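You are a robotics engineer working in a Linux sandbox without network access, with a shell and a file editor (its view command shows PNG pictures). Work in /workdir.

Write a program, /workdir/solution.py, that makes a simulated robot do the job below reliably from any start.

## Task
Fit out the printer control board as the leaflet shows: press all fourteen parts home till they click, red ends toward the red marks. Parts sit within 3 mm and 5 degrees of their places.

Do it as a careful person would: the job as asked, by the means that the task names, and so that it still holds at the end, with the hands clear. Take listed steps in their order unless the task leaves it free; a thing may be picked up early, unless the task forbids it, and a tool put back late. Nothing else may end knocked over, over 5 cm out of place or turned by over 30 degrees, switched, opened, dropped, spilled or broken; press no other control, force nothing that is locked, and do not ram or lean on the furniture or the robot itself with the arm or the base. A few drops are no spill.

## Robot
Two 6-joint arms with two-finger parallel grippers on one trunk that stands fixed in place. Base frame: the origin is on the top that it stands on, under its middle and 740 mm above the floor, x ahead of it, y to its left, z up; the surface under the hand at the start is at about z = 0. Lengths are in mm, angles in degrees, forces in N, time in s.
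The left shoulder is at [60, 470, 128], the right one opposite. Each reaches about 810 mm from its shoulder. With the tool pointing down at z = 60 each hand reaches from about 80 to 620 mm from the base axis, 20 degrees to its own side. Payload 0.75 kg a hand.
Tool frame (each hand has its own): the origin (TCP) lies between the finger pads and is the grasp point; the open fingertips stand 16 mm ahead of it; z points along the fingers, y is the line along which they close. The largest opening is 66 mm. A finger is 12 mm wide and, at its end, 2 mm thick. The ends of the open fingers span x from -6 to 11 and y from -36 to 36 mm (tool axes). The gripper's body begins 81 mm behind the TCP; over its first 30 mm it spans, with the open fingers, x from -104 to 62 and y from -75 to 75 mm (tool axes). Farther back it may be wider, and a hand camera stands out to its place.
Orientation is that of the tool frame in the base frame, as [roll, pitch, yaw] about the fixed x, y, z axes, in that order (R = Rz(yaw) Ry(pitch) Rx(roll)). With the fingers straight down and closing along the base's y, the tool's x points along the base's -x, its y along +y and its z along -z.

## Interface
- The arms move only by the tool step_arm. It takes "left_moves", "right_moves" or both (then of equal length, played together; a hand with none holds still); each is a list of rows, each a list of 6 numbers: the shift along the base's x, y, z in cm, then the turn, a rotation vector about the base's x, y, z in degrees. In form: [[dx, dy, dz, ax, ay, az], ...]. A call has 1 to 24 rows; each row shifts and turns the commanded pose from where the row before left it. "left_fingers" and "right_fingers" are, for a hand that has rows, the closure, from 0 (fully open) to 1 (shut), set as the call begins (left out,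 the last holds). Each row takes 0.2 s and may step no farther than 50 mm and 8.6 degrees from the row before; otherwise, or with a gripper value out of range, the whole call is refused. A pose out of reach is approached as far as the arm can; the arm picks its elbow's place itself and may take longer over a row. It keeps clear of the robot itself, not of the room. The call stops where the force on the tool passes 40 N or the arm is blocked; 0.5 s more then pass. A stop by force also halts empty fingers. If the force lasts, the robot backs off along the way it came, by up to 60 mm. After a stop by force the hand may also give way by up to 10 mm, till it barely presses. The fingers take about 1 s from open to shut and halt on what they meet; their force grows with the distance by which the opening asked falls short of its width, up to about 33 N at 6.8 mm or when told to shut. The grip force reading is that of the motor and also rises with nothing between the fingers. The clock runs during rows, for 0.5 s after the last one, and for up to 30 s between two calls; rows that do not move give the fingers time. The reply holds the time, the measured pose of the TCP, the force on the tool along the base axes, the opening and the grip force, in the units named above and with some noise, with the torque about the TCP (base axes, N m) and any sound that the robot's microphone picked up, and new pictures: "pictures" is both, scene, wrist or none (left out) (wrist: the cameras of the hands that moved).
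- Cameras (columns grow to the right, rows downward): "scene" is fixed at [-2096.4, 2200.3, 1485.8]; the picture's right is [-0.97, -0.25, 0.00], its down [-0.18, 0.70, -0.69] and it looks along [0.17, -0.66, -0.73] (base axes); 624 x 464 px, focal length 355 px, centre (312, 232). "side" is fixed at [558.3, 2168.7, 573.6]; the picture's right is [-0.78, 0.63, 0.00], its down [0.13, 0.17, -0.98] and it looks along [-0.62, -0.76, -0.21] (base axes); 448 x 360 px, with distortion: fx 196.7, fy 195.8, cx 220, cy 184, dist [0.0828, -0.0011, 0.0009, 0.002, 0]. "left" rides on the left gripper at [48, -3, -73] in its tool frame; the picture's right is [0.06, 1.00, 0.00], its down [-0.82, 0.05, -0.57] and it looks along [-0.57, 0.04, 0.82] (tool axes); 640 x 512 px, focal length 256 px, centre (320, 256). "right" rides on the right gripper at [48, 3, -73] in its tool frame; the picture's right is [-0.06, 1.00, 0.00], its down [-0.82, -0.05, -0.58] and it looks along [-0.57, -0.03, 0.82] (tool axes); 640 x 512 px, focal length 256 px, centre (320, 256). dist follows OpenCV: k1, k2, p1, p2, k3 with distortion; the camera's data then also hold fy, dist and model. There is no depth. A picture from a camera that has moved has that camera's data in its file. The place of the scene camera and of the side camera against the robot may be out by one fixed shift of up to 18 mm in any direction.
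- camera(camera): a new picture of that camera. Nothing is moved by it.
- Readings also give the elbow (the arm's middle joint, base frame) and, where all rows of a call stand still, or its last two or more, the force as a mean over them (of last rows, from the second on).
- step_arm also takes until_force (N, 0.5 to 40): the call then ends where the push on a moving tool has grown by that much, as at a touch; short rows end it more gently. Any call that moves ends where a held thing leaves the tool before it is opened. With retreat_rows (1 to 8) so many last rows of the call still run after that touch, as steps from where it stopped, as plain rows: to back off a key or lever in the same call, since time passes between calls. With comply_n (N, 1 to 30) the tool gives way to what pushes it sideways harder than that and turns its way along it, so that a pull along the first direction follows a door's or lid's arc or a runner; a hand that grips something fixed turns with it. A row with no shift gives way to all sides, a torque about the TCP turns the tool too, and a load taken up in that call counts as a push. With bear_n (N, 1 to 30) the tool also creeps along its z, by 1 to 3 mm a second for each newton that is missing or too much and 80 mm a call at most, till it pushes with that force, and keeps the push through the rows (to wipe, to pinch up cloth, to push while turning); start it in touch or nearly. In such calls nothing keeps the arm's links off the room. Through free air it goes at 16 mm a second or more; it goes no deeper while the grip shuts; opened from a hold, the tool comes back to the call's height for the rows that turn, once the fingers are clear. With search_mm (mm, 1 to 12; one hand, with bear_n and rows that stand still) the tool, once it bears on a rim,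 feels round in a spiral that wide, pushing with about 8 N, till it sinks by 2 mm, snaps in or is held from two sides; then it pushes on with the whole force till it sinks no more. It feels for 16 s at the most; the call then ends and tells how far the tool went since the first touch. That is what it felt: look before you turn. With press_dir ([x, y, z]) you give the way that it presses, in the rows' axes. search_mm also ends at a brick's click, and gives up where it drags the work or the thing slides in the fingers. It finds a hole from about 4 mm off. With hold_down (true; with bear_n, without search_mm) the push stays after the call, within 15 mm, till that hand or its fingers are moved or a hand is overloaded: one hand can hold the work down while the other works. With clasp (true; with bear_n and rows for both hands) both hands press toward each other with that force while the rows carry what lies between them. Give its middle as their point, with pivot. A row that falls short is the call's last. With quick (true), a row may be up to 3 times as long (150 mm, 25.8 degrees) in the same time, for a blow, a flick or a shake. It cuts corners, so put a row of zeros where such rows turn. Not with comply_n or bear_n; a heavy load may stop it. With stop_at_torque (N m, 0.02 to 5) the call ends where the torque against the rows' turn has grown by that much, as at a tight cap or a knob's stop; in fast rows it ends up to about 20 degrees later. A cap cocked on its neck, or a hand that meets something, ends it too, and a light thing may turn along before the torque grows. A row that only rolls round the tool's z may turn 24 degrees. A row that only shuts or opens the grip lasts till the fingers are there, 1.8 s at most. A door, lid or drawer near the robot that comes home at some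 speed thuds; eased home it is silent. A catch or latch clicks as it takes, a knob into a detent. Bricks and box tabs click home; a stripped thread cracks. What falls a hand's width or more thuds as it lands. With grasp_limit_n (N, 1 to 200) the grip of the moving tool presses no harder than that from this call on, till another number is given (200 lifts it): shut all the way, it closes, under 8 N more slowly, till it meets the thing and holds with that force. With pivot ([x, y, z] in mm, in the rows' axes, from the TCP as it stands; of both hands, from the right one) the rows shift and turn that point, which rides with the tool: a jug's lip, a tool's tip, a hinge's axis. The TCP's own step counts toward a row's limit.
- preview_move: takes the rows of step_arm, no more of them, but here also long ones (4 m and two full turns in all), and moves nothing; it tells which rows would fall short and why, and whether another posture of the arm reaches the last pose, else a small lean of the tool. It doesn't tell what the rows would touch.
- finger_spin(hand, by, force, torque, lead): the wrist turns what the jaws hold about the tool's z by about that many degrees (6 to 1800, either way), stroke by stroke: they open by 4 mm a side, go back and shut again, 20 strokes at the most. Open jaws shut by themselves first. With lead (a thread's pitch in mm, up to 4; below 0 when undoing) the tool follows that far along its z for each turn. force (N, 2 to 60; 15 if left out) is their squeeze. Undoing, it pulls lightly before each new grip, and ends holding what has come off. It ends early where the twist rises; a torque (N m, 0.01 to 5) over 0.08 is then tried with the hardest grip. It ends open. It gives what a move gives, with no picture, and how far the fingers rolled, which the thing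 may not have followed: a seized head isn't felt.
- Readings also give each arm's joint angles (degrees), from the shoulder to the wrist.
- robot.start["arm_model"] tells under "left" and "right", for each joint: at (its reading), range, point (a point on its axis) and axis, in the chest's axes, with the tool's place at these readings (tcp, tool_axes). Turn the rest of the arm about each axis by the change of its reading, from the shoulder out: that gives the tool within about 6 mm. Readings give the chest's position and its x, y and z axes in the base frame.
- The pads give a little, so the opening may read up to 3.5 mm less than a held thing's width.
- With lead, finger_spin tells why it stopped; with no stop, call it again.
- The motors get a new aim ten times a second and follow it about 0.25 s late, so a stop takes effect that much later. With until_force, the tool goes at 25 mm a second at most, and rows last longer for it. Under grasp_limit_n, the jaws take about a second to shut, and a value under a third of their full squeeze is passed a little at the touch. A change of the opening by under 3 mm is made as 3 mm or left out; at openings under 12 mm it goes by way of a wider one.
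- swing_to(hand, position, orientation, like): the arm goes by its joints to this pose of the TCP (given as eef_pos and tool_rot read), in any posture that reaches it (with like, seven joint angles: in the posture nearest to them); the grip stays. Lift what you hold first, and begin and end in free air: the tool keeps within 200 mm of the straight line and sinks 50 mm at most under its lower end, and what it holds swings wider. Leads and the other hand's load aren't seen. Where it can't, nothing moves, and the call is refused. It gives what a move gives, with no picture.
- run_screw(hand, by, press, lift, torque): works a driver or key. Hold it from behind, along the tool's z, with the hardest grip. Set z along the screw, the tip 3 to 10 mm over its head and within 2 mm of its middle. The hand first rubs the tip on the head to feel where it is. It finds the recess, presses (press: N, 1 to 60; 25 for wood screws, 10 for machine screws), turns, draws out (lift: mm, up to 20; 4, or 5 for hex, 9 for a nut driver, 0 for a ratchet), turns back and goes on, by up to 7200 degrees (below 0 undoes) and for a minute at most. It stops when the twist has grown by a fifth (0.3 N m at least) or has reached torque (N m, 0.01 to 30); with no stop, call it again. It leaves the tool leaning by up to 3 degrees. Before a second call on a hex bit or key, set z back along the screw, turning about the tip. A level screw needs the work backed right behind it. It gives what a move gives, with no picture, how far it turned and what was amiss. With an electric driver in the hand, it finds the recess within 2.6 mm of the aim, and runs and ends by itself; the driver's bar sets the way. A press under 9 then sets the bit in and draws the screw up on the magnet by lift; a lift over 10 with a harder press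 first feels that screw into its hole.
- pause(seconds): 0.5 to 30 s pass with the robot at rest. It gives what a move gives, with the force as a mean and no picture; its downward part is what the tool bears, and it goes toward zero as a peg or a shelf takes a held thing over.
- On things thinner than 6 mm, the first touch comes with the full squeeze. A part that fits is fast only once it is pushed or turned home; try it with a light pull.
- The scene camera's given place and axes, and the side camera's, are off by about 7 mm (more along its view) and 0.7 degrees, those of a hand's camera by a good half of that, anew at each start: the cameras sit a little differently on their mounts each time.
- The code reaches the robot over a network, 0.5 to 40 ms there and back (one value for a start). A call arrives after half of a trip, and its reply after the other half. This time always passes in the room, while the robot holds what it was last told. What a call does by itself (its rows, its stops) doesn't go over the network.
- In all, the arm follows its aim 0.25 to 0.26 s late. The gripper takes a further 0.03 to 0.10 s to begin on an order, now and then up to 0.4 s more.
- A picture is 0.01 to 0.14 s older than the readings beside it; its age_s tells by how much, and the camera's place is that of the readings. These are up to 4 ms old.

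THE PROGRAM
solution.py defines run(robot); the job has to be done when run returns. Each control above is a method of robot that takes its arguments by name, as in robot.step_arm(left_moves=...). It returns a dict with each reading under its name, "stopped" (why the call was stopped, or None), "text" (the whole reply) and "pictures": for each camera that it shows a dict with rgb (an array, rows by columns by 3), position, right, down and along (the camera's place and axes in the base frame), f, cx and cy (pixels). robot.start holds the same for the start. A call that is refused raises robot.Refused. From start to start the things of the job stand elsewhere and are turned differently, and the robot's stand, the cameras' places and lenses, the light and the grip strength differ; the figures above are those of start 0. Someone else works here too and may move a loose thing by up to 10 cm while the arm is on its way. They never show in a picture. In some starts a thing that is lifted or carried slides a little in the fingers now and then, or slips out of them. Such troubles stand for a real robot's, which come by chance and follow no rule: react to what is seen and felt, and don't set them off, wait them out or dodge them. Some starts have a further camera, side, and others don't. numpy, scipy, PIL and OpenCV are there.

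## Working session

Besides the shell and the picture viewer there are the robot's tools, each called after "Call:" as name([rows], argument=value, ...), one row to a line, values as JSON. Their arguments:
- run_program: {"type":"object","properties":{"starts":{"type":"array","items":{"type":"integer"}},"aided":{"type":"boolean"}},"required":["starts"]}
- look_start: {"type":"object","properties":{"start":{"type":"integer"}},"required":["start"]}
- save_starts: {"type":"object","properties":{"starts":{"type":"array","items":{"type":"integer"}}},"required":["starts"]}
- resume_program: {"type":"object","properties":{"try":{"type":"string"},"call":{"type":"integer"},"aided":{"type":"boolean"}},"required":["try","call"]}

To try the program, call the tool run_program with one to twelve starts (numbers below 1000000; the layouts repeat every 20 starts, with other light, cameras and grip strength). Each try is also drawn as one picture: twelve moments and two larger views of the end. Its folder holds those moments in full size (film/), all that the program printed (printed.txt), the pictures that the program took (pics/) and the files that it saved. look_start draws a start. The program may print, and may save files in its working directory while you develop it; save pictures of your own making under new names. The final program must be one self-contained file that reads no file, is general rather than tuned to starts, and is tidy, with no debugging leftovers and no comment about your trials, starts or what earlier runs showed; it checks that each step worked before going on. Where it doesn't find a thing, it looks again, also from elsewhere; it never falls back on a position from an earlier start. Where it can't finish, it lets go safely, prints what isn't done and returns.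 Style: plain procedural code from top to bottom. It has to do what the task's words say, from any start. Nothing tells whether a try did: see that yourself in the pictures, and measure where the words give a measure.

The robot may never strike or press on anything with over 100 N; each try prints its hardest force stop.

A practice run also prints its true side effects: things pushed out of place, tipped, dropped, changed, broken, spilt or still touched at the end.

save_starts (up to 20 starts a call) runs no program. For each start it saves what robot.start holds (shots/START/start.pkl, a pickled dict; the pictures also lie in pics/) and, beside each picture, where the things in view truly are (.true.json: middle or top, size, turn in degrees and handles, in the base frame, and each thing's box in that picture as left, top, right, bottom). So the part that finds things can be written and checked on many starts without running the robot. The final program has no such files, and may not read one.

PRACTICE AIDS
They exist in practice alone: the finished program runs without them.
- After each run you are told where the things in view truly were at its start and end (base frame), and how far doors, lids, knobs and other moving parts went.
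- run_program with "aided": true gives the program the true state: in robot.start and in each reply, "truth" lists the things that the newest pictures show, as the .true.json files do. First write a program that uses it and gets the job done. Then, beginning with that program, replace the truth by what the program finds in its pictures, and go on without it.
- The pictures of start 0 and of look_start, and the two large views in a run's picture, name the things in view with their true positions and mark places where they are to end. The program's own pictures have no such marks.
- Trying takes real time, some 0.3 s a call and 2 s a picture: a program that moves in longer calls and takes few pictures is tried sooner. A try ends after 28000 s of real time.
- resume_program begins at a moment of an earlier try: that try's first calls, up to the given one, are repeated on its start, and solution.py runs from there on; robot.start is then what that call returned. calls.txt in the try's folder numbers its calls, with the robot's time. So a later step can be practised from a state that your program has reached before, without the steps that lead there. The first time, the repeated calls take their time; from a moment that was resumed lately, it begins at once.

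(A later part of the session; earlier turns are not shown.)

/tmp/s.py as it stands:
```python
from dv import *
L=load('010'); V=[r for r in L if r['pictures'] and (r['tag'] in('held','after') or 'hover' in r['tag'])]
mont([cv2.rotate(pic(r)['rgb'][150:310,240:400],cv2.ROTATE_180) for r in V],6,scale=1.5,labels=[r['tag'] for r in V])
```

```bash
cd /workdir; cat src/g_calib.py src/h_survey.py src/i_plan.py
```

```text
# Pictures, and measuring the arms against the board.

def take_shot(arm):
    """The picture in the last reply, or else a new one."""
    if arm['hand'] not in (arm['reply'].get('pictures') or {}):
        play(arm, REST * 2, picture=True)
    picture = arm['reply']['pictures'][arm['hand']]
    rgb, f, cx, cy = picture['rgb'], picture['f'], picture['cx'], picture['cy']
    if picture.get('dist') is not None:
        lenses = [np.array([[f, 0, cx - 0.5], [0, fy, cy - 0.5], [0, 0, 1.0]]) for fy in (picture.get('fy', f), f)]
        rgb = cv2.undistort(rgb, lenses[0], np.array(picture['dist'], float), None, lenses[1])
    return place_shot(arm, dict(rgb=rgb.astype('f'), lens=np.array([f, cx, cy], float), q=arm['q'], gap=arm['gap']))


def place_shot(arm, shot):
    """Sets where the camera was and what the fingers hide."""
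    shot['pose'] = true_pose(arm, shot['q']) @ arm['mount']
    shot['up'] = shot['pose'][2, :3]
    shot['hidden'] = grow(cover_of(shot, [(fingers(shot['gap']) + knuckles(shot['gap']), inv(arm['mount']))]), 3)
    return shot


def measure_mount(arm, shots):
    """Finds the camera's place on the hand from the fingers' outline in these pictures."""
    T = inv(arm['mount'])
    dark = [cv2.resize(np.clip(1 - np.ptp(s['rgb'], axis=2) / 14, -1, 1).clip(max=np.clip((100 - s['rgb'].max(2)) / 25, -1, 1)),
                       None, fx=0.5, fy=0.5, interpolation=cv2.INTER_AREA) for s in shots]
    found = []
    for along in range(-24, 25, 3):
        guess = frame((0, 0, along)) @ T
        match = 0
        for shot, darkness in zip(shots, dark):
            height, width = shot['hidden'].shape
            drawn = (render([(fingers(shot['gap']), guess)], shot['lens'], (0, 0, width, height), 0.5, shot['up'])[1] > 0).astype('f')
            outline = drawn - cv2.GaussianBlur(drawn, (0, 0), 5)
            match = match + cv2.matchTemplate(np.pad(darkness, 14, 'edge'), outline, cv2.TM_CCORR) / norm(outline)
        _, score, _, at = cv2.minMaxLoc(match)
        found.append((score, frame((*(2 * (np.array(at) - 14) / shots[0]['lens'][0] * apply(guess, (0, 0, -5))[2]), 0)) @ guess))
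    T = max(found, key=lambda f: f[0])[1]
    for reaches in ((12, 8, 5), (4, 3, 2), (2, 2)):
        total, weighted = np.diag(np.full(6, 0.01)), np.zeros(6)
        for shot in shots:
            bare = dict(shot, hidden=grow(cover_of(shot, [(knuckles(shot['gap']), T)]), 4))
            fitted, score, information = fit_pose(bare, fingers(shot['gap']), T, [3, 3, 3, 2, 2, 2], reaches, own_colours=True)
            total, weighted = total + information * score, weighted + information * score @ twist(inv(T) @ fitted)
        x = np.linalg.solve(total, weighted)
        T = T @ frame(x[:3], x[3:])
    arm['mount'] = inv(T)


def turn_columns(T, places, axes):
    """How a pose moves, in its own frame, for a degree about each of these axes."""
    return np.c_[np.radians(np.cross(axes, T[:3, 3] - places)) @ T[:3, :3], axes @ T[:3, :3]].T


def calibrate(job):
    """Fits the joints' zeros, their sag, the tools' offsets and the board's place to all sights of the board."""
    spread = np.r_[[300, 300, 1.5, 0.1, 0.1, 30], [3, 1.5, 1.5, 3, 3, 3, 0.01, 0.05, 0.15, 0.2, 0.2, 0.01, 1, 1, 1.5, 0.5, 0.5, 0.5] * 2]
    for _ in range(4):
        board = job['board']
        H = np.diag(spread ** -2)
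        b = H @ np.concatenate([[0, 0, BOARD_HEIGHT - board[2, 3], *-twist(board)[3:5], 0]]
                               + [np.r_[-arm['zero'], SAG - arm['sag'], -twist(arm['tool'])] for arm in job['arms']])
        for index, q, seen, weight in job['sights']:
            arm = job['arms'][index]
            load, tool = weights(arm['hand'], q), true_pose(arm, q)
            places, axes, _ = linkage(arm['hand'], q + arm['zero'] + arm['sag'] * load)
            miss = twist(inv(board) @ tool @ arm['mount'] @ seen)
            joints = turn_columns(board, places, axes)
            J = np.zeros((6, len(spread)))
            J[:, :6] = np.eye(6)
            J[:, 6 + 18 * index:24 + 18 * index] = -np.c_[joints, joints * load, np.vstack([board[:3, :3].T @ tool[:3, :3], np.zeros((3, 3))]),
                                                         turn_columns(board, tool[:3, 3], tool[:3, :3].T)]
            weight = weight / (1 + miss @ weight @ miss / 30) ** (0.5 * (len(job['sights']) > 4))
            H, b = H + J.T @ weight @ J, b + J.T @ weight @ miss
        x = np.linalg.solve(H, b)
        job['board'] = board @ frame(x[:3], x[3:6])
        for arm, y in zip(job['arms'], x[6:].reshape(2, 18)):
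            arm.update(zero=arm['zero'] + y[:6], sag=arm['sag'] + y[6:12], tool=arm['tool'] @ frame(y[12:15], y[15:]))


def board_solids(job):
    return BOARD + [solid for kind, T in job['seated'].values() for solid in moved(KINDS[kind]['solids'], T)]


def sight_board(job, arm, shot, guesses, reaches, spread):
    """Fits the board in a picture and keeps the sight for calibration. Gives its pose in the camera, or None."""
    best = None, 0, None
    for guess in guesses:
        best = max(best, fit_pose(shot, board_solids(job), guess, spread, reaches), key=lambda fit: fit[1])
        if best[1] > 0.6:
            break
    if best[1] < 0.42:
        return None
    noise = inv(best[2] + np.diag(np.array(spread) ** -2.0) / 100) + np.diag([0.5, 0.5, 0.5, 0.15, 0.15, 0.1]) ** 2
    job['sights'].append((int(arm is job['arms'][1]), shot['q'], best[0], inv(noise)))
    return best[0]


def search_board(job, arm, shot, places):
    seen = sight_board(job, arm, shot, search_pose(shot, BOARD, GROUND, places), (8, 5, 3, 2), [30, 30, 30, 8, 8, 8])
    if seen is not None:
        if len(job['sights']) == 1:
            found = twist(shot['pose'] @ seen)
            job['board'] = frame((*found[:2], BOARD_HEIGHT), (0, 0, found[5]))
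        calibrate(job)
    return seen is not None


def around(T):
    return [T @ frame((x, y, 0)) for x, y in ((0, 0), (30, 0), (-30, 0), (0, 30), (0, -30))]


def viewing(arm, target, distance, yaw, tilt, roll=0, slant=20):
    """The tool pose from which the camera has a place at this distance, so many degrees off the fingers' direction."""
    T = downward((0, 0, 0), yaw, tilt, roll)
    ray = np.array([-np.sin(np.radians(slant)), 0, np.cos(np.radians(slant))])
    return frame(target - apply(T, arm['mount'][:3, 3] + distance * ray)) @ T


def usable_view(job, arm, boxes, T, height):
    return (strain(backward(arm['hand'], T) - arm['zero']) < 0.8 and apply(T, finger_points(66))[:, 2].min() > floor_of(job) + height
            and min(room(job, boxes, T, 66)) > 20)


def find_board(job, arm):
    """Looks over the table till the board is seen."""
    side = SIDE[arm['hand']]
    for x, y, yaw in ((340, 110, 0), (280, 160, 0), (300, 260, 0), (220, 60, 0)):
        travel(job, arm, drawn_in(arm, downward((x, y * side, 190), yaw)), picture=True)
        shot = take_shot(arm)
        places = [frame((a, b, BOARD_HEIGHT)) for a in (250, 310, 370) for b in range(-240, 241, 60)]
        if job['sights']:
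            places = around(job['board'])
        if search_board(job, arm, shot, places):
            return True
    return False


def measure_arm(job, arm):
    """Finds the camera's mount and the board, then views the board from postures that differ widely."""
    shots = arm['shots']
    for closure, x in ((0.6, 290), (0.0, 330)):
        travel(job, arm, drawn_in(arm, downward((x, 130 * SIDE[arm['hand']], 200), 0, -8)), picture=True, **{arm['hand'] + '_fingers': closure})
        shots.append(take_shot(arm))
    measure_mount(arm, shots)
    if not find_board(job, arm):
        return False
    boxes, views, used = obstacles(job), [], [arm['q']]
    for distance in (190, 230, 280, 340, 400):
        views += [T for yaw in range(0, 360, 30) for tilt in (-30, -10, 10) for roll in (-20, 0, 20)
                  for T in [viewing(arm, job['board'][:3, 3], distance, yaw, tilt, roll)] if usable_view(job, arm, boxes, T, 90)]
        if len(views) > 25:
            break
    for _ in range(min(6, len(views))):
        T = views.pop(int(np.argmax([min(norm((backward(arm['hand'], T) - q) * (2, 2, 1, 1, 1, 0.4)) for q in used) for T in views])))
        travel(job, arm, T, picture=True)
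        used.append(arm['q'])
        shot = take_shot(arm)
        shots.append(shot)
        search_board(job, arm, shot, around(job['board']))
    before = arm['mount']
    measure_mount(arm, shots)
    arm['tool'] = arm['tool'] @ before @ inv(arm['mount'])
    calibrate(job)
    return True


# Surveying the table.

SPOTS = np.array([(x, y, 8) for x in range(30, 571, 15) for y in range(-450, 421, 15)], float)


def measure_leaflet(job):
    """Finds the leaflet's foot, where the table's shade gives way to white paper."""
    ahead, across = np.meshgrid(np.arange(145.0, 215), np.arange(-110, 111, 4.0), indexing='ij')
    places = apply(job['board'], np.stack([ahead, across, np.full(ahead.shape, -BOARD_HEIGHT)], -1))
    feet = []
    for arm in job['arms']:
        for shot in arm['shots']:
            shot = place_shot(arm, shot)
            shown = [in_sight(shot, column) == 1 for column in places.transpose(1, 0, 2)]
            if sum(shown) > 12:
                profile = np.median(sample(shot['rgb'], project(shot['lens'], apply(inv(shot['pose']), places[:, shown])) - 0.5).min(2), axis=1)
                feet.append(ahead[np.argmax(profile[4:] - profile[:-4]), 0] - 4)
    if len(feet) > 2:
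        job['leaflet'] = np.median(feet)


def spots_in_view(arm, camera):
    """Which spots of the table a camera pose shows well."""
    uv = project(arm['lens'], apply(inv(camera), SPOTS))
    u, v = np.clip(uv, 0, np.array(arm['clear'].shape[::-1]) - 1).astype(int).T
    return arm['clear'][v, u] & (norm(SPOTS - camera[:3, 3], axis=1) < min(350, 1.35 * camera[2, 3]))


def survey_views(job, arm):
    shot = [shot for shot in arm['shots'] if shot['gap'] > 60][-1]
    arm.update(lens=shot['lens'], clear=~grow(np.pad(shot['hidden'], 1, constant_values=True), 16)[1:-1, 1:-1])
    boxes = obstacles(job)
    views = [viewing(arm, np.array([x, y, 0]), 250, yaw, tilt, slant=7) for x in range(70, 561, 70) for y in range(-385, 386, 70)
             for yaw, tilt in ((0, 0), (0, -15), (90, 0), (-90, 0), (180, 12), (-50 * SIDE[arm['hand']], -15))]
    return [(T, spots_in_view(arm, T @ arm['mount'])) for T in views if usable_view(job, arm, boxes, T, 90)]


def on_the_table(job, places):
    """Whether a loose part can be at these places."""
    x, y, _ = np.moveaxis(apply(inv(job['board']), places), -1, 0)
    return ((abs(x) > 62) | (abs(y) > 106)) & (x < job['leaflet'] + 35) & (norm(places[..., :2], axis=-1) > 50) & (places[..., 0] > 0)


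def look_from(job, arm, T):
    """Takes a picture of the table with open fingers, and notes where the table is plain."""
    take_turn(job, arm)
    travel(job, arm, T, picture=True, **{arm['hand'] + '_fingers': 0.0})
    shot = take_shot(arm)
    C = inv(shot['pose'])
    tone = cv2.GaussianBlur(np.log(shot['rgb'] + 25), (0, 0), 1.5)
    busy = norm(np.dstack([cv2.Sobel(tone, -1, 1, 0), cv2.Sobel(tone, -1, 0, 1)]), axis=2) / 8 > 0.05
    places = np.dstack([MAP_PLACES, np.full(MAP_SHAPE, floor_of(job))])
    u, v = np.moveaxis(np.clip(project(shot['lens'], apply(C, places)), 0, np.array(busy.shape[::-1]) - 1).astype(int), -1, 0)
    shown = arm['clear'][v, u] & (norm(places - shot['pose'][:3, 3], axis=2) < 1.5 * shot['pose'][2, 3])
    job['plain'][shown] = ~grow(busy, 1)[v, u][shown]
    job['free'] = cv2.distanceTransform(job['plain'].astype('u1'), cv2.DIST_L2, 3) * CELL
    return weigh_colours(shot, floor_of(job) + 1, [(board_solids(job), C @ job['board'])])


def note_part(job, part):
    """Lists a loose part, unless a better sight of that place is listed."""
    part['trust'] = part['rating'] + 2 * np.log(part['pixels'])
    rivals = [other for other in job['loose'] if same_place(other, part)]
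    if all(other['trust'] < part['trust'] for other in rivals):
        job['loose'] = [other for other in job['loose'] if not any(other is rival for rival in rivals)] + [part]


def kinds_to_find(job):
    return [kind for index, (kind, _, _) in enumerate(SOCKETS) if index not in job['seated']]


def survey(job, enough, least):
    """Looks at what has been seen least, till enough parts are listed or a view would show less than so many new spots."""
    while not enough():
        worth = 0.15 ** job['looked'] * on_the_table(job, SPOTS)
        gain, arm, T = max(((worth[seen].sum() * (1 if arm is job['active'] else 0.7), arm, T) for arm in job['arms'] for T, seen in arm['views']),
                           key=lambda view: view[0])
        if gain < least:
            return
        shot = look_from(job, arm, T)
        job['looked'] += spots_in_view(arm, T @ arm['mount'])
        found = find_parts(shot, sorted(set(kinds_to_find(job))), floor_of(job) + 1,
                           lambda place: on_the_table(job, place) and norm(place - shot['pose'][:3, 3]) < 380)
        for part in without_doubles([part for part in found if part['rating'] > 5.5]):
            if part['rating'] > 6.3:
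                note_part(job, part)


def listed(job, kind, trust):
    return [part for part in job['loose'] if part['kind'] == kind and part['trust'] > trust]


def forget(job, part):
    job['loose'] = [other for other in job['loose'] if other is not part]


def close_views(job, arm, place):
    """Two views of a place from different sides."""
    boxes, views = obstacles(job), []
    offset = job['chance'].uniform(0, 30)
    for distance in (150, 175, 205, 240):
        for yaw in np.arange(0, 360, 30) + offset:
            for tilt, roll in ((-10, 0), (0, 0), (12, 0), (28, 0), (0, 18), (0, -18), (-22, 0), (-12, 18), (-12, -18), (40, 0)):
                T = viewing(arm, place, distance, yaw, tilt, roll, 16)
                if usable_view(job, arm, boxes, T, 55):
                    ray = (T @ arm['mount'])[:3, 3] - place
                    views.append((T, ray / norm(ray), backward(arm['hand'], T), distance))
        if len(views) > 20:
            break
    pairs = [(6 * min(norm(a[1] - b[1]), 0.65) + 5 * (min(a[1][2], 0.88) + min(b[1][2], 0.88)) - (a[3] + b[3]) / 80
              - (abs(a[2] - b[2]).max() + 0.3 * abs(a[2] - arm['q']).max()) / 100 + job['chance'].uniform(0, 0.3), a[0], b[0]) for a in views for b in views]
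    return max(pairs, key=lambda pair: pair[0])[1:] if pairs else ()


def examine(job, arm, part):
    """Looks closely at a listed part from two sides and lists what is there. Gives the part anew, or None."""
    kind, place = part['kind'], middle(part['kind'], part['pose'])
    shots = [look_from(job, arm, T) for T in close_views(job, arm, place)]
    forget(job, part)
    guesses = [guess for shot in shots for guess in find_parts(shot, sorted(set(kinds_to_find(job))), floor_of(job) + 1,
                                                               lambda at: norm(at[:2] - place[:2]) < 50) if guess['rating'] > 4]
    guesses = [guess for guess in guesses if guess['weight'] > max(other['weight'] for other in guesses if same_place(other, guess)) - 0.6]
    found = []
    for guess in guesses + [part]:
        level, lean = grounded(job, guess['kind'], guess['pose'])
        views = [view for view in (judge(shot, guess['kind'], guess['pose'], lean) for shot in shots) if view]
        if not views:
            continue
        ratings = [view['rating'] for view in views] + [2]
        T = blend([(level, on_table(guess['kind'], level, (9, 9, 1.1), (lean + 0.5, lean + 0.5, 20)))] + [(view['pose'], view['doubt']) for view in views])
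        found.append(dict(kind=guess['kind'], pose=T, rating=0.7 * max(ratings) + 0.3 * sorted(ratings)[-2], pixels=views[0]['pixels'],
                          weight=np.mean([view['weight'] for view in views]) - 0.5 * (len(views) < 2)))
    found = without_doubles([other for other in found if other['rating'] > 6])
    nearest = min([other for other in found if other['kind'] == kind], default=None, key=lambda other: norm(middle(kind, other['pose']) - place))
    if nearest:
        job['loose'] = [other for other in job['loose'] if not same_place(other, nearest)]
        note_part(job, nearest)
    for other in found:
        if other is not nearest:
            note_part(job, other)
    return nearest


# Choosing grips.

def socket_poses(index):
    """A part's poses in the board's frame when it is home in this socket."""
    kind, mouth, turn = SOCKETS[index]
    turns = {'display': [0], 'processor': [0], 'driver': [0], 'knob': range(0, 360, 30)}.get(kind, [0, 180])
    return [frame(mouth, (0, 0, turn + more)) @ frame((0, 0, -KINDS[kind]['depth'])) for more in turns]


def lowest(kind, T):
    return apply(T, corners_of(KINDS[kind]['solids']))[:, 2].min()


def grasps_of(kind, T):
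    """Ways to hold a part that rests in this pose: the tool's pose on the part, the width there, and a cost."""
    size, up = KINDS[kind]['size'], T[2, :3]
    thin = abs(up) @ size < 8
    grips = [(downward(point, 90 * (axis == 0) + turn), width, 0.4 * rank, firm) for rank, (axis, width, point, firm) in enumerate(KINDS[kind]['grips'])
             for turn in (range(0, 360, 15) if kind == 'knob' else (0, 180))]
    if up[2] < 0.5:
        grips += [(frame((0, 0, size[2] / 2), np.roll((0, 90 * way, 0), 2 * (abs(up[1]) > 0.5))) @ downward((0, 0, 0), turn), size[2], 3, False)
                  for way in (-1, 1) for turn in (0, 90, 180, 270)]
    grasps = []
    for G, width, cost, firm in grips:
        if abs(up @ G[:3, 1]) > 0.3 or (cost == 3 and abs(G[2, 1]) < 0.5):
            continue
        level = np.degrees(np.arctan2(up @ G[:3, 0], -up @ G[:3, 2]))
        for lean in (0, 8, -8, 16, -16, 24, -24, 32, -32) + (-44, -47, -50, -53) * int(up[2] < 0.5):
            for roll in (0, 6, -6) if abs(lean) < 20 else (0,):
                hand = T @ G @ frame(TIP, (0, lean - level, 0)) @ frame(turn=(roll, 0, 0)) @ frame(-TIP)
                height = apply(hand, finger_points(width))[:, 2].min() - lowest(kind, T)
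                hand = raised(hand, -height if thin else max(2 - height, 0))
                grasps.append(dict(grip=inv(T) @ hand, square=G, width=width, firm=firm and not roll, thin=thin,
                                   cost=cost + (min(abs(lean), 36) / 25) ** 2 + abs(roll) / 3))
    return grasps


def effort(job, arm, boxes, T, gaps):
    """What it costs to have the hand in this pose, with the best of these openings; None where it cannot be."""
    q = readings_for(arm, T)
    stretch = max(strain(q), strain(readings_for(arm, raised(T, 30))))
    if stretch > 1:
        return None
    for gap in gaps:
        tips, body = room(job, boxes, T, gap)
        if body < 4:
            return None
        if tips > 2.5:
            break
    if tips < -1.5:
        return None
    return 2.5 * stretch ** 2 + max(2.5 - tips, 0) * 0.8 + max(14 - body, 0) * 0.2 + (gaps[0] - gap) * 0.1 + (q[5] / 200) ** 2, gap


def pick_options(job, boxes, kind, T, grasps):
    """The grasps with which an arm can take a part from this pose."""
    options = []
    for grasp in grasps:
        for arm in [grasp['arm']] if 'arm' in grasp else job['arms']:
            found = effort(job, arm, boxes, T @ grasp['grip'], [min(grasp['width'] + more, 66) for more in (15, 10, 6)])
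            if found:
                options.append(dict(grasp, arm=arm, gap=found[1], cost=grasp['cost'] + found[0]))
    return options


def socket_options(job, boxes, index, grasps):
    """The grasps with which an arm can press a part home."""
    options = []
    for grasp in grasps:
        if not grasp['firm'] or grasp['grip'][2, 2] > -0.65:
            continue
        for arm in [grasp['arm']] if 'arm' in grasp else job['arms']:
            for home in socket_poses(index)[:2] if SOCKETS[index][0] != 'knob' else socket_poses(index)[::2]:
                found = effort(job, arm, boxes, job['board'] @ home @ grasp['grip'], [grasp['width'] + 5])
                if found:
                    options.append(dict(grasp, arm=arm, home=home, cost=grasp['cost'] + found[0]))
    return sorted(options, key=lambda option: option['cost'])


def free_spots(job, boxes):
    """Plain places near the board to set a part down on, with room round them; the best first."""
    x, y, _ = apply(inv(job['board']), SPOTS).T
    spots = SPOTS[(x < job['leaflet'] - 50) & (abs(y) < 235) & (on_map(job['free'], SPOTS) > 20)] * (1, 1, 0) + (0, 0, floor_of(job) + 1)
    spots = np.array([spot for spot in spots if distances(boxes, spot[None] + (0, 0, 8))[0] > 29
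                      and np.ptp(ground_under(job, spot + lattice((-18, -18, 0), (18, 18, 0), 18))) == 0]).reshape(-1, 3)
    merit = np.minimum(on_map(job['free'], spots), 40) - norm(spots[:, :2] - (170, 0), axis=1) / 6
    chosen = []
    for spot in spots[np.argsort(-merit)]:
        if all(norm(spot - other) > 28 for other in chosen):
            chosen.append(spot)
    return chosen[:16]


def set_down_at(job, kind, T, spot, yaw):
    """The pose of a part that rests as it does now, level, at another place and turned by so much."""
    up = np.eye(3)[np.argmax(abs(T[2, :3]))]
    up *= np.sign(up @ T[2, :3])
    level = frame(turn=Rotation.align_vectors([(0, 0, 1)], [T[:3, :3] @ up])[0].as_rotvec(degrees=True))
    T = frame(turn=(0, 0, yaw)) @ level @ T
    return grounded(job, kind, frame(spot - middle(kind, T)) @ T)[0]


def plan(job, part, index):
    """The next move for a part: a grasp, and its home or else a better place on the table to take it from."""
    kind, boxes = part['kind'], obstacles(job, part)
    grasps = grasps_of(kind, part['pose'])
    picks = sorted(pick_options(job, boxes, kind, part['pose'], grasps), key=lambda option: option['cost'])
    best = next(iter(socket_options(job, boxes, index, picks)), None)
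    if not picks or (best and best['cost'] < picks[0]['cost'] + 4.5):
        return best
    presses = socket_options(job, boxes, index, grasps)[:6]
    for spot in free_spots(job, boxes):
        for yaw in range(0, 360, 20):
            T = set_down_at(job, kind, part['pose'], spot, yaw)
            onward = min([option['cost'] for option in pick_options(job, boxes, kind, T, presses)], default=30)
            for option in picks[:24]:
                if best and option['cost'] + onward + 3 > best['cost']:
                    break
                found = effort(job, option['arm'], boxes, T @ option['grip'], [option['width'] + 8])
                if found and onward < 30 and (not best or option['cost'] + found[0] + onward + 3 < best['cost']):
                    best = dict(option, place=T, cost=option['cost'] + found[0] + onward + 3)
    return best
```

```bash
cd /workdir; cat src/j_hand.py src/y_run.py
```

```text
# Taking, carrying and setting down.

def opening(arm, gap):
    return {arm['hand'] + '_fingers': float(np.clip(1 - gap / 66, 0, 1))}


def shift_by(arm, T, step=4, **options):
    return drive(arm, line(arm, true_pose(arm), T, step), **options)


def in_fingers(held, shift, turn):
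    """Spread of a held part's pose, which can slide and turn between the pads."""
    return loosely(held['pose'], apply(inv(held['pose']), TIP), (shift, 0.15, shift), (0.8, turn, 0.8))


def colour_fit(shot, kind, T, scenery):
    """How well the colours inside the drawn part suit it, less how much its main colour shows just outside."""
    solids, C = KINDS[kind]['solids'], inv(shot['pose']) @ T
    window = u0, v0, u1, v1 = window_of(shot, solids, C, 6)
    if min(u1 - u0, v1 - v0) < 12:
        return 0.0
    near, face, owners, paints, shades = render([(solids, C)] + scenery, shot['lens'], window, 1, shot['up'])
    own = (owners[face] == 0) & ~shot['hidden'][v0:v1, u0:u1]
    suits = 1 - costs_of(shot['rgb'][v0:v1, u0:u1]) / 8
    ring = grow(own, 4) & ~grow(own, 1) & (face == 0)
    return (np.take_along_axis(suits, paints[face][..., None].clip(max=GOLD), 2)[own].sum() / (own.sum() + 1)
            - 0.4 * suits[..., KINDS[kind]['key']][ring].sum() / (ring.sum() + 1))


def watch_held(arm, held, shot):
    """Follows the held part's pose in the hand. Tells whether it is seen there."""
    kind, tool, first = held['kind'], true_pose(arm, shot['q']), 'bias' not in held
    scenery = [(fingers(shot['gap'] + 0.8), inv(arm['mount']))]
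    bare = dict(shot, hidden=grow(cover_of(shot, [(knuckles(shot['gap']), inv(arm['mount']))]), 3))
    if kind == 'relay':
        bare['rgb'] = cv2.morphologyEx(shot['rgb'], cv2.MORPH_OPEN, np.ones((5, 5)))

    def tried(guess, spread, reaches):
        T, edges, doubt = fit_part(bare, kind, tool @ guess, scenery, spread, reaches, 0.03 if first else 0.012)
        change = twist(frame(-TIP) @ inv(tool) @ T @ inv(held['pose']) @ frame(TIP))
        match = edges + colour_fit(bare, kind, T, scenery)
        return match - 0.012 * norm(change[:3]) - 0.004 * abs(change[4]), match, inv(tool) @ T, doubt

    fits = [tried(held['pose'], in_fingers(held, 2, 4), (5, 3, 2))]
    if fits[0][1] < held.get('match', 1.1) - 0.1:
        guesses = [frame(TIP + np.array([0.84, 0, 0.54]) * shift, (0, turn, 0)) @ frame(-TIP) @ held['pose']
                   for shift in range(-10, 11, 2) for turn in range(-45, 46, 9)]
        guesses.sort(key=lambda guess: -colour_fit(bare, kind, tool @ guess, scenery))
        fits += [tried(guess, in_fingers(held, 4, 8), (5, 3, 2, 2)) for guess in guesses[:16]]
    _, match, seen, doubt = max(fits, key=lambda fit: fit[0])
    if match < 0.6:
        return False
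    seen = frame(-held.get('bias', np.zeros(3))) @ seen
    change, kept = twist(inv(held['pose']) @ seen), in_fingers(held, 1 if first else 0.4, 2.5 if first else 1)
    slid = change @ inv(kept + doubt) @ change > 12
    held.update(pose=blend([(held['pose'], in_fingers(held, 4, 12) if slid else kept), (seen, doubt)]), match=min(match, held.get('match', 2) + 0.1))
    if first:
        ray = middle(kind, seen) - arm['mount'][:3, 3]
        held['bias'] = ray * (ray @ (middle(kind, seen) - middle(kind, held['pose']))) / (ray @ ray)
    return True


def let_go(arm, gap):
    play(arm, REST * 2, **opening(arm, gap))
    shift_by(arm, raised(true_pose(arm), 28), 6, picture=True, rest=3)


def pick(job, part, option, trusting):
    """Takes a part up. Gives what is held, or None."""
    arm, kind, T = option['arm'], part['kind'], part['pose']
    take_turn(job, arm)
    top = apply(T, corners_of(KINDS[kind]['solids']))[:, 2].max()
    above = top + 9 - apply(T @ option['grip'], finger_points(option['gap']))[:, 2].min()
    if not travel(job, arm, raised(T @ option['grip'], above), picture=True, **opening(arm, option['gap'])):
        return None
    shot, lean = take_shot(arm), grounded(job, kind, T)[1]
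    view = judge(weigh_colours(shot, floor_of(job), [(board_solids(job), inv(shot['pose']) @ job['board'])]), kind, T, lean)
    if view and view['rating'] > 4.5:
        T = blend([(T, on_table(kind, T, (1, 1, 0.6), (1, 1, 2))), (view['pose'], view['doubt'])])
    elif not trusting:
        return None
    goal = T @ option['grip']
    hover = raised(goal, 2.5 * option['thin'])
    if (settle(arm, raised(goal, above), (1.5, 4), 3) and shift_by(arm, hover) and settle(arm, hover, (1.1, 1.2), 3, TIP)
            and (not option['thin'] or shift_by(arm, raised(goal, -2), 1.5, free=False))):
        play(arm, REST * 2, picture=True, **opening(arm, 0))
        pose, G = inv(true_pose(arm)) @ T, option['square']
        at = apply(pose @ G, TIP)
        square = Rotation.align_vectors([(0, 1, 0)], [(pose @ G)[:3, 1]])[0].as_rotvec(degrees=True)
        held = dict(kind=kind, width=option['width'], pose=frame(at * (1, 0, 1), square) @ frame(-at) @ pose)
        if -3.6 < arm['gap'] - option['width'] < 0.6 and (watch_held(arm, held, take_shot(arm)) or trusting):
            forget(job, part)
            return held
    let_go(arm, option['gap'])
    return None


def holding(arm):
    return arm['gap'] > 2.5


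def carry(job, arm, held, place):
    """Takes the held part to a pose and looks at it there. Gives the picture, or None where the grip is no longer sound."""
    for _ in range(3):
        arrived = travel(job, arm, place @ inv(held['pose']), picture=True)
        if abs(arm['gap'] - held['width']) > 4.5:
            return None
        if arrived:
            shot = take_shot(arm)
            watch_held(arm, held, shot)
            return shot
    return None


def note_loss(job, arm, held):
    """Lists a part that has left the hand at the place under the hand."""
    T = grounded(job, held['kind'], set_down_at(job, held['kind'], np.eye(4), middle(held['kind'], true_pose(arm) @ held['pose']), 0))[0]
    job['loose'].append(dict(kind=held['kind'], pose=T, trust=20))
    job['dropped'].add(held['kind'])


def set_down(job, arm, held, place):
    """Sets the held part down on the table in this pose and lists it there."""
    carry(job, arm, held, raised(place, 20))
    if holding(arm):
        goal = place @ inv(held['pose'])
        if shift_by(arm, raised(goal, 3)) and settle(arm, raised(goal, 3), (2, 1.5), 2):
            shift_by(arm, raised(goal, -2), 1.5, free=False)
    if not holding(arm):
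        return note_loss(job, arm, held)
    let_go(arm, held['width'] + 9)
    job['loose'].append(dict(kind=held['kind'], pose=place, trust=20))


# Pressing parts home.

def board_from_here(job, shot, others):
    """The board's pose as this picture shows it."""
    seen, edges, _ = fit_pose(shot, board_solids(job), inv(shot['pose']) @ job['board'], [1.5, 1.5, 1.5, 0.4, 0.4, 0.4], (6, 4, 3, 2), others)
    return shot['pose'] @ seen if edges > 0.25 else job['board']


def height_in_socket(job, shot, kind, home):
    """How far above its home a picture shows a part standing in its socket; None where it shows none."""
    board = board_from_here(job, shot, [])
    scenery = [(board_solids(job), inv(shot['pose']) @ board)]
    fits = []
    for height in np.arange(0, KINDS[kind]['depth'] + 1, 2.5):
        T = raised(board @ home, height)
        T, edges, _ = fit_part(shot, kind, T, scenery, loosely(T, (0, 0, 0), (0.3, 0.3, 1.5), (1.5, 1.5, 1)), (3, 2, 2))
        fits.append((edges + colour_fit(shot, kind, T, scenery), (inv(board @ home) @ T)[2, 3]))
    match, height = max(fits)
    return height if match > 0.7 else None


def press_from_above(job, arm, kind, home):
    """Presses on top of a part that stands in its socket, with shut fingers."""
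    boxes, top = obstacles(job), apply(job['board'] @ home, (0, 0, KINDS[kind]['size'][2]))
    poses = [downward(top, yaw, tilt) for yaw in range(0, 360, 30) for tilt in (0, -10, 10)]
    T = min(poses, key=lambda T: (effort(job, arm, boxes, T, [0]) or [30])[0] + 100 * (1 + T[2, 2]))
    over = raised(T, KINDS[kind]['depth'] + 4)
    if travel(job, arm, raised(over, 10), **opening(arm, 0)) and shift_by(arm, over) and settle(arm, over, (0.7, 2), 4, TIP):
        shift_by(arm, T, 1.5, free=False)
        play(arm, REST * 8, bear_n=28, press_dir=[0, 0, -1])
        for _ in range(8):
            if true_pose(arm)[2, 3] < over[2, 3]:
                play(arm, [[0, 0, 0.5, 0, 0, 0]] * 3)
        arm['doubt'][:3, :3] += 20 ** 2 * np.eye(3)
    shift_by(arm, raised(over, 30), picture=True, rest=3, **opening(arm, 40))


def press_home(job, arm, held, index, home):
    """Brings the held part over its socket and presses it in. Tells whether it was left standing in the socket."""
    kind, depth, clicks = held['kind'], KINDS[held['kind']]['depth'], arm['clicks']
    for attempt in range(3):
        shot = carry(job, arm, held, raised(job['board'] @ home, depth + 9))
        if not shot:
            return False
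        place = board_from_here(job, shot, [(KINDS[kind]['solids'], inv(arm['mount']) @ held['pose'])]) @ home
        goal = place @ inv(held['pose'])
        if not effort(job, arm, obstacles(job), goal, [held['width'] + 2]):
            return False
        if (shift_by(arm, raised(goal, depth + 3), 2) and settle(arm, raised(goal, depth + 3), (0.5, 1.5), 5, held['pose'][:3, 3])
                and shift_by(arm, raised(goal, depth - 2.5), 1.5, free=False)):
            play(arm, REST * 2, bear_n=24, press_dir=[0, 0, -1], search_mm=3 + attempt)
        if arm['clicks'] == clicks and attempt and holding(arm):
            watch_held(arm, held, take_shot(arm))
        off = twist(inv(place) @ true_pose(arm) @ held['pose'])
        sunk = off[2] < depth - 2.5 and norm(off[:2]) < 2.5 and norm(off[3:]) < 7
        if arm['clicks'] > clicks or not holding(arm) or (attempt and sunk):
            let_go(arm, held['width'] + 6)
            return True
    return False


def make_sure(job, arm, kind, home, clicks):
    """Looks at a part in its socket and presses on it till it has clicked or is seen to be down. Tells whether it is home."""
    for attempt in range(3):
        height = height_in_socket(job, take_shot(arm), kind, home)
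        if arm['clicks'] > clicks or (attempt and height is not None and height < 1):
            return True
        if height is None:
            break
        press_from_above(job, arm, kind, home)
    return arm['clicks'] > clicks


def new_job(robot):
    arms = []
    for hand in SIDE:
        arm = dict(hand=hand, robot=robot, both=arms, zero=np.zeros(6), sag=SAG, tool=np.eye(4), shots=[], views=[],
                   clicks=0, slack=SLACK, droop=DROOP, doubt=np.diag(np.r_[np.zeros(6), 0.15 * SLACK, 0.15 * DROOP] ** 2))
        take_readings(arm, robot.start)
        reset_aim(arm)
        picture = robot.start['pictures'][hand]
        camera = frame(picture['position'])
        camera[:3, :3] = Rotation.from_matrix(np.array([picture['right'], picture['down'], picture['along']]).T).as_matrix()
        arm['mount'] = inv(arm['read']) @ camera
        arms.append(arm)
    return dict(arms=arms, active=None, board=frame((330, 0, BOARD_HEIGHT)), sights=[], seated={}, loose=[], dropped=set(), leaflet=155.0,
                looked=np.zeros(len(SPOTS)), plain=np.zeros(MAP_SHAPE, bool), free=np.zeros(MAP_SHAPE, 'f'), chance=np.random.default_rng(0))


def place_part(job, index):
    """Finds a part for a socket and brings it home, setting it down for a new grip where that is needed."""
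    kind = SOCKETS[index][0]
    for attempt in range(10):
        survey(job, lambda: listed(job, kind, 8), 15)
        survey(job, lambda: listed(job, kind, 0), 2)
        if not listed(job, kind, 0):
            return False
        part = max(listed(job, kind, 0), key=lambda part: part['trust'])
        place = middle(kind, part['pose'])
        option = plan(job, part, index)
        part = examine(job, option['arm'] if option else job['arms'][int(place[1] < 0)], part)
        if not part:
            job['looked'][norm(SPOTS - place, axis=1) < 120] = 0
            continue
        option = plan(job, part, index)
        held = option and pick(job, part, option, attempt > 2)
        if not held:
            continue
        arm, clicks = option['arm'], option['arm']['clicks']
        if 'place' in option:
            set_down(job, arm, held, option['place'])
        elif press_home(job, arm, held, index, option['home']):
            if make_sure(job, arm, kind, option['home'], clicks):
                job['seated'][index] = kind, option['home']
                return True
            note_loss(job, arm, held)
        elif holding(arm):
            set_down(job, arm, held, part['pose'])
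        else:
            note_loss(job, arm, held)
    return False


def run(robot):
    job = new_job(robot)
    for arm in job['arms']:
        take_turn(job, arm)
        measure_arm(job, arm)
    measure_leaflet(job)
    for arm in job['arms']:
        arm['views'] = survey_views(job, arm)
    survey(job, lambda: False, 60)
    for index in range(len(SOCKETS)):
        place_part(job, index)
    for arm in job['arms']:
        park(job, arm)
```

```bash
cd /workdir; cat dev/z_log.py dev/lib.py dev/s.py dev/t_h3.py mk py; ls runs | tail -20; ls runs/015_start20
```

```text
import pickle, time, sys
np.set_printoptions(suppress=True, precision=1, linewidth=250)
LOG = dict(shots=[], moves=[], notes=[], plays=[]); COUNT = dict(pics=0, calls=0); SUM = []; OUT = open('trace.txt', 'w')
def say(*a): print(f"[{COUNT['calls']}/{len(LOG['shots']) - 1}]", *a, file=OUT, flush=True)
def wrap(name):
    def deco(fn):
        inner = globals()[name]; globals()[name] = lambda *a, **k: fn(inner, *a, **k)
    return deco
def state_of(job):
    return dict(board=job['board'], leaflet=job['leaflet'], seated=dict(job['seated']), loose=[dict(p) for p in job['loose']], arms=[{k: a[k] for k in ('hand', 'zero', 'sag', 'tool', 'mount')} for a in job['arms']])
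def pp(p): return p and f"{p['kind']}{'' if p['pose'][2, 2] > .5 else ' L'} {middle(p['kind'], p['pose'])} t{p['trust']:.1f}"
JOB = []
@wrap('new_job')
def _(inner, robot):
    JOB.append(inner(robot)); step = robot.step_arm
    class R:
        Refused = robot.Refused; start = robot.start
        def step_arm(self, **k):
            COUNT['calls'] += 1; r = step(**k)
            heard = [l for l in r['text'].split('\n') if 'heard' in l]
            LOG['plays'].append(dict(call=COUNT['calls'], args=k, reply={a: b for a, b in r.items() if a not in ('pictures', 'truth')}))
            if r['stopped'] and 'it sank' not in r['stopped'] or heard and heard != ['heard: snap']: say('   ', heard, (r['stopped'] or '')[:170])
            if r['stopped'] and 'bear_n' not in k: SUM.append('!' + r['stopped'].split('): ')[-1][:14])
            return r
    for a in JOB[0]['arms']: a['robot'] = R()
    return JOB[0]
@wrap('take_shot')
def _(inner, arm):
    s = inner(arm); s['n'] = len(LOG['shots'])
    LOG['shots'].append(dict(n=s['n'], call=COUNT['calls'], hand=arm['hand'], q=s['q'], gap=s['gap'], lens=s['lens'], pose=s['pose'], t=arm['reply']['time'], truth=arm['reply'].get('truth'), state=state_of(JOB[0]), png=cv2.imencode('.png', arm['reply']['pictures'][arm['hand']]['rgb'])[1]))
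    return s
@wrap('drive')
def _(inner, arm, path, *a, **k):
    q0, t0 = arm['q'], arm['reply']['time']; r = inner(arm, path, *a, **k)
    LOG['moves'].append(dict(hand=arm['hand'], q0=q0, path=np.array(path), q=arm['q'], aim=arm['aim'], t0=t0, t=arm['reply']['time'], F=arm['force'], ok=r, call=COUNT['calls']))
    return r
@wrap('examine')
def _(inner, job, arm, part, *a):
    r = inner(job, arm, part, *a); say('examine', arm['hand'], pp(part), '->', pp(r)); LOG['shots'][-1]['found'] = r and dict(r)
    if not r: SUM.append('gone')
    return r
@wrap('pick')
def _(inner, job, part, o, *a):
    say('pick', o['arm']['hand'], 'w', o['width'], 'gap', o['gap'], 'tilt', round(np.degrees(np.arccos(-(part['pose'] @ o['grip'])[2, 2]))), 'cost', round(o['cost'], 1), middle(part['kind'], o['place']) if 'place' in o else 'home', 'tip', apply(o['grip'], TIP))
    r = inner(job, part, o, *a)
    if not r: SUM.append('nopick'); say(' NOPICK', [p['reply'][o['arm']['hand'] + '_finger_gap'] for p in LOG['plays'][-4:]])
    elif 'place' in o: SUM.append('stage')
    return r
@wrap('watch_held')
def _(inner, arm, held, shot):
    before = dict(held); r = inner(arm, held, shot); LOG['shots'][-1]['held'] = dict(held, before=before['pose'], was=before)
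    d = twist(frame(-TIP) @ held['pose'] @ inv(before['pose']) @ frame(TIP))[[0, 2, 4]]; slid = norm(d[:2]) > 1.8 or abs(d[2]) > 4
    say('  held', r, f"{held.get('match', 0):.2f}", d, 'SLID' if slid else '', 'tip', apply(inv(held['pose']), TIP), 'gap', arm['gap'])
    if slid or not r: SUM.append('slid' if r else 'unseen')
    HELD[:] = [held]
    return r
HELD = []; PLACE = []
@wrap('board_from_here')
def _(inner, job, *a):
    r = inner(job, *a); LOG['shots'][-1]['board'] = r; PLACE[:] = [r]; return r
@wrap('press_home')
def _(inner, job, arm, held, index, home):
    PRESS[:] = [home]; r = inner(job, arm, held, index, home); PRESS[:] = []; return r
PRESS = []
@wrap('play')
def _(inner, arm, rows, *a, **k):
    off = lambda: twist(inv(PLACE[0] @ PRESS[0]) @ true_pose(arm) @ HELD[0]['pose']) if PRESS else apply(true_pose(arm), TIP)
    if 'bear_n' not in k: return inner(arm, rows, *a, **k)
    before, clicks = off(), arm['clicks']; r = inner(arm, rows, *a, **k)
    say('  press', arm['clicks'] > clicks, before, off(), arm['gap'])
    if arm['clicks'] == clicks: SUM.append('noclick')
    return r
@wrap('height_in_socket')
def _(inner, job, shot, kind, home):
    r = inner(job, shot, kind, home); say('  height', r and round(r, 1)); LOG['shots'][-1]['socket'] = kind, home, r
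    if r is None or abs(r) > 1.5: SUM.append(f'h{r and round(r)}')
    return r
@wrap('press_from_above')
def _(inner, *a): SUM.append('TOP'); return inner(*a)
@wrap('note_loss')
def _(inner, job, *a): SUM.append('LOSS'); inner(job, *a); say('  LOSS', pp(job['loose'][-1]))
@wrap('place_part')
def _(inner, job, index, *a):
    say('====', index, SOCKETS[index][0]); SUM.append(f'|{index}'); r = inner(job, index, *a)
    if not r: SUM.append('FAIL')
    return r
@wrap('run')
def _(inner, robot):
    t0 = time.process_time()
    try: inner(robot)
    finally:
        LOG['final'] = state_of(JOB[0]); LOG['job'] = {k: v for k, v in JOB[0].items() if k not in ('arms', 'active')}; pickle.dump(LOG, open('log.pkl', 'wb'))
        print(' '.join(SUM)); print('cpu', round(time.process_time() - t0), 'pics', len(LOG['shots']), 'seated', len(JOB[0]['seated']))
import sys,glob,json,pickle,time
for f in sorted(glob.glob('/workdir/src/[a-y]_*.py')): exec(compile(open(f).read(),f,'exec'))
from v import mont,plot,load,pic,ortho
np.set_printoptions(suppress=True,precision=2,linewidth=250)
def camT(p):
    T=np.eye(4); T[:3,:3]=Rotation.from_matrix(np.array([p['right'],p['down'],p['along']]).T).as_matrix(); T[:3,3]=p['position']; return T
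def overlay(shot,bodies,window=None,s=2,col=(0,255,255),gamma=.75):
    H,W=shot['rgb'].shape[:2]; u0,v0,u1,v1=window=window or (0,0,W,H)
    near,face,ow,pa,sh=render(bodies,shot['lens'],window,s,shot['up'])
    im=255*(cv2.resize(shot['rgb'][v0:v1,u0:u1],face.shape[::-1],interpolation=cv2.INTER_CUBIC).clip(0,255)/255)**gamma
    e=np.zeros(face.shape,bool); c=(PAINTS[pa]*sh*(1+ow[:,None]*.2))[face]
    e[:,1:]|=abs(c[:,1:]-c[:,:-1]).sum(2)>20; e[1:]|=abs(c[1:]-c[:-1]).sum(2)>20
    im[e]=.4*im[e]+.6*np.array(col); return im.astype('u1')
def fit_to(im,n): return cv2.resize(im,None,fx=n/max(im.shape),fy=n/max(im.shape),interpolation=cv2.INTER_AREA)
def logged(L,n,final=True):
    s=L['shots'][n]; st=L['final'] if final else s['state']
    arm=dict([a for a in st['arms'] if a['hand']==s['hand']][0]); arm['q']=s['q']; arm['gap']=s['gap']
    return arm,place_shot(arm,dict(rgb=cv2.imdecode(s['png'],1).astype('f'),lens=s['lens'],q=s['q'],gap=s['gap'],n=n))
def runlog(name): return pickle.load(open(glob.glob(f'/workdir/runs/{name}*/log.pkl')[0],'rb'))
def offline_job(L):
    """A job rebuilt from a log, with a stub robot."""
    st=L['final']; arms=[dict(a,shots=[],views=[],q=np.array([0,20,70,0,90,0.])) for a in st['arms']]
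    for a in arms: a['both']=arms
    return dict(arms=arms,active=None,board=st['board'],sights=[],seated={},loose=[],leaflet=155.,looked=np.zeros(len(SPOTS)),plain=np.zeros(MAP_SHAPE,bool),free=np.zeros(MAP_SHAPE,'f'),chance=np.random.default_rng(0))
def show_held(L,n,size=260):
    arm,s=logged(L,n,False); h=L['shots'][n]['held']; b=(KINDS[h['kind']]['solids'],inv(arm['mount'])@h['pose'])
    return fit_to(overlay(s,[b],window_of(s,*b,22),4),size)
def show_part(L,n,part,size=260,margin=25):
    arm,s=logged(L,n,False); b=(KINDS[part['kind']]['solids'],inv(s['pose'])@part['pose'])
    return fit_to(overlay(s,[b],window_of(s,*b,margin),4),size)
NAMES={'display':'display module','processor':'processor module','driver':'stepper driver','relay':'plug-in relay','yellow fuse':'yellow fuse','red fuse':'red fuse','knob':'menu knob','terminal':'terminal block'}
def true_near(L,n,kind,p):
    t=L['shots'][n].get('truth') or []
    t=t['things'] if isinstance(t,dict) else t
    c=[x for x in t if x['name']==NAMES[kind]]
    return min(c,key=lambda x:norm(np.array(x['centre'])-p)) if c else None
def tell(L,n):
    s=L['shots'][n]; arm,sh=logged(L,n,False); h=s['held']; T=true_pose(arm)@h['pose']; p=middle(h['kind'],T); t=true_near(L,n,h['kind'],p)
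    return f"{n} {h['kind']} mine {p.round(1)} tilt {np.degrees(np.arccos(T[2,2])):.0f}"+(f" true-mine {(np.array(t['centre'])-p).round(1)} tilt {t['tilt']} yaw {t['yaw']}" if t else '')
def show(L,ns,cols=6,size=290,margin=30):
    ims=[]
    for n in ns:
        arm,s=logged(L,n,False); r=L['shots'][n]
        if 'held' in r: b=(KINDS[r['held']['kind']]['solids'],inv(arm['mount'])@r['held']['pose']); print(tell(L,n))
        elif 'socket' in r: k,home,h=r['socket']; b=(KINDS[k]['solids'],inv(s['pose'])@raised(r['board']@home,h or 0)); print(n,'socket',k,h,true_near(L,n,k,middle(k,r['board']@home)))
        elif r.get('found'): b=(KINDS[r['found']['kind']]['solids'],inv(s['pose'])@r['found']['pose'])
        else: ims.append(fit_to((255*(s['rgb']/255)**.75).astype('u1'),size)); continue
        ims.append(fit_to(overlay(s,[b],window_of(s,*b,margin),4),size))
    mont(ims,cols,labels=ns)
from lib import *
L=runlog(sys.argv[1]); print('board',twist(L['final']['board'])); show(L,[int(x) for x in sys.argv[2:]])
from lib import *
# in-hand tracker under made-up slides
rng=np.random.default_rng(1); out=[]
for name in sys.argv[1:]:
  L=runlog(name); ref=None
  for n,s in enumerate(L['shots']):
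    if 'held' not in s: continue
    arm,shot=logged(L,n,False); h=s['held']
    if name=='014' and n in (36,37,38,76,77,78,79,92): continue
    first=L['shots'][n-1].get('held') is None or 'bias' not in h and name!='014'
    if first: held=dict(kind=h['kind'],width=h['width'],pose=h['before'])
    t=time.time(); before=dict(held); ok=watch_held(arm,held,shot); t=time.time()-t
    rel=lambda a,b:twist(frame(-TIP)@a@inv(b)@frame(TIP))[[0,2,4]]
    line_=f"{n} {h['kind'][:6]:6} {'F' if first else ' '} {ok} m{held.get('match',0):.2f} {rel(held['pose'],before['pose'])} {t:.1f}s"
    if not first:
        for k in range(3):
            d=frame(TIP+rng.uniform(-5,5,3)*(1,0,1),(0,rng.uniform(-25,25)*(k>0),0))@frame(-TIP)
            g=dict(before,pose=d@before['pose']); ok=watch_held(arm,g,shot)
            e=(g['pose']@inv(held['pose'])); pins=(inv(held['pose'])@g['pose'])[:3,3]
            line_+=f" | {'' if ok else 'LOST'}{norm(pins[:2]):.1f},{pins[2]:.1f},{rel(g['pose'],held['pose'])[2]:.0f}"
    print(line_,flush=True)
#!/bin/bash
# mk [extra dev files...] : builds solution.py
cd /workdir; cat src/[a-y]_*.py "$@" > solution.py; python3 -m py_compile solution.py && wc -l solution.py
#!/bin/bash
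export PYTHONPATH=/workdir/dev:$PYTHONPATH OMP_NUM_THREADS=1 OPENBLAS_NUM_THREADS=1
exec python3 "$@"
005_start3
006_start0
007_start0
008_start0
008_start3
009_start12
010_start0
011_start0
011_start5
013_start101
013_start119
013_start126
013_start148
013_start153
013_start176
014_start4
015_start20
015_start21
015_start22
015_start23
calls.txt
film
film.png
log.pkl
pics
printed.txt
solution.py
trace.txt
```

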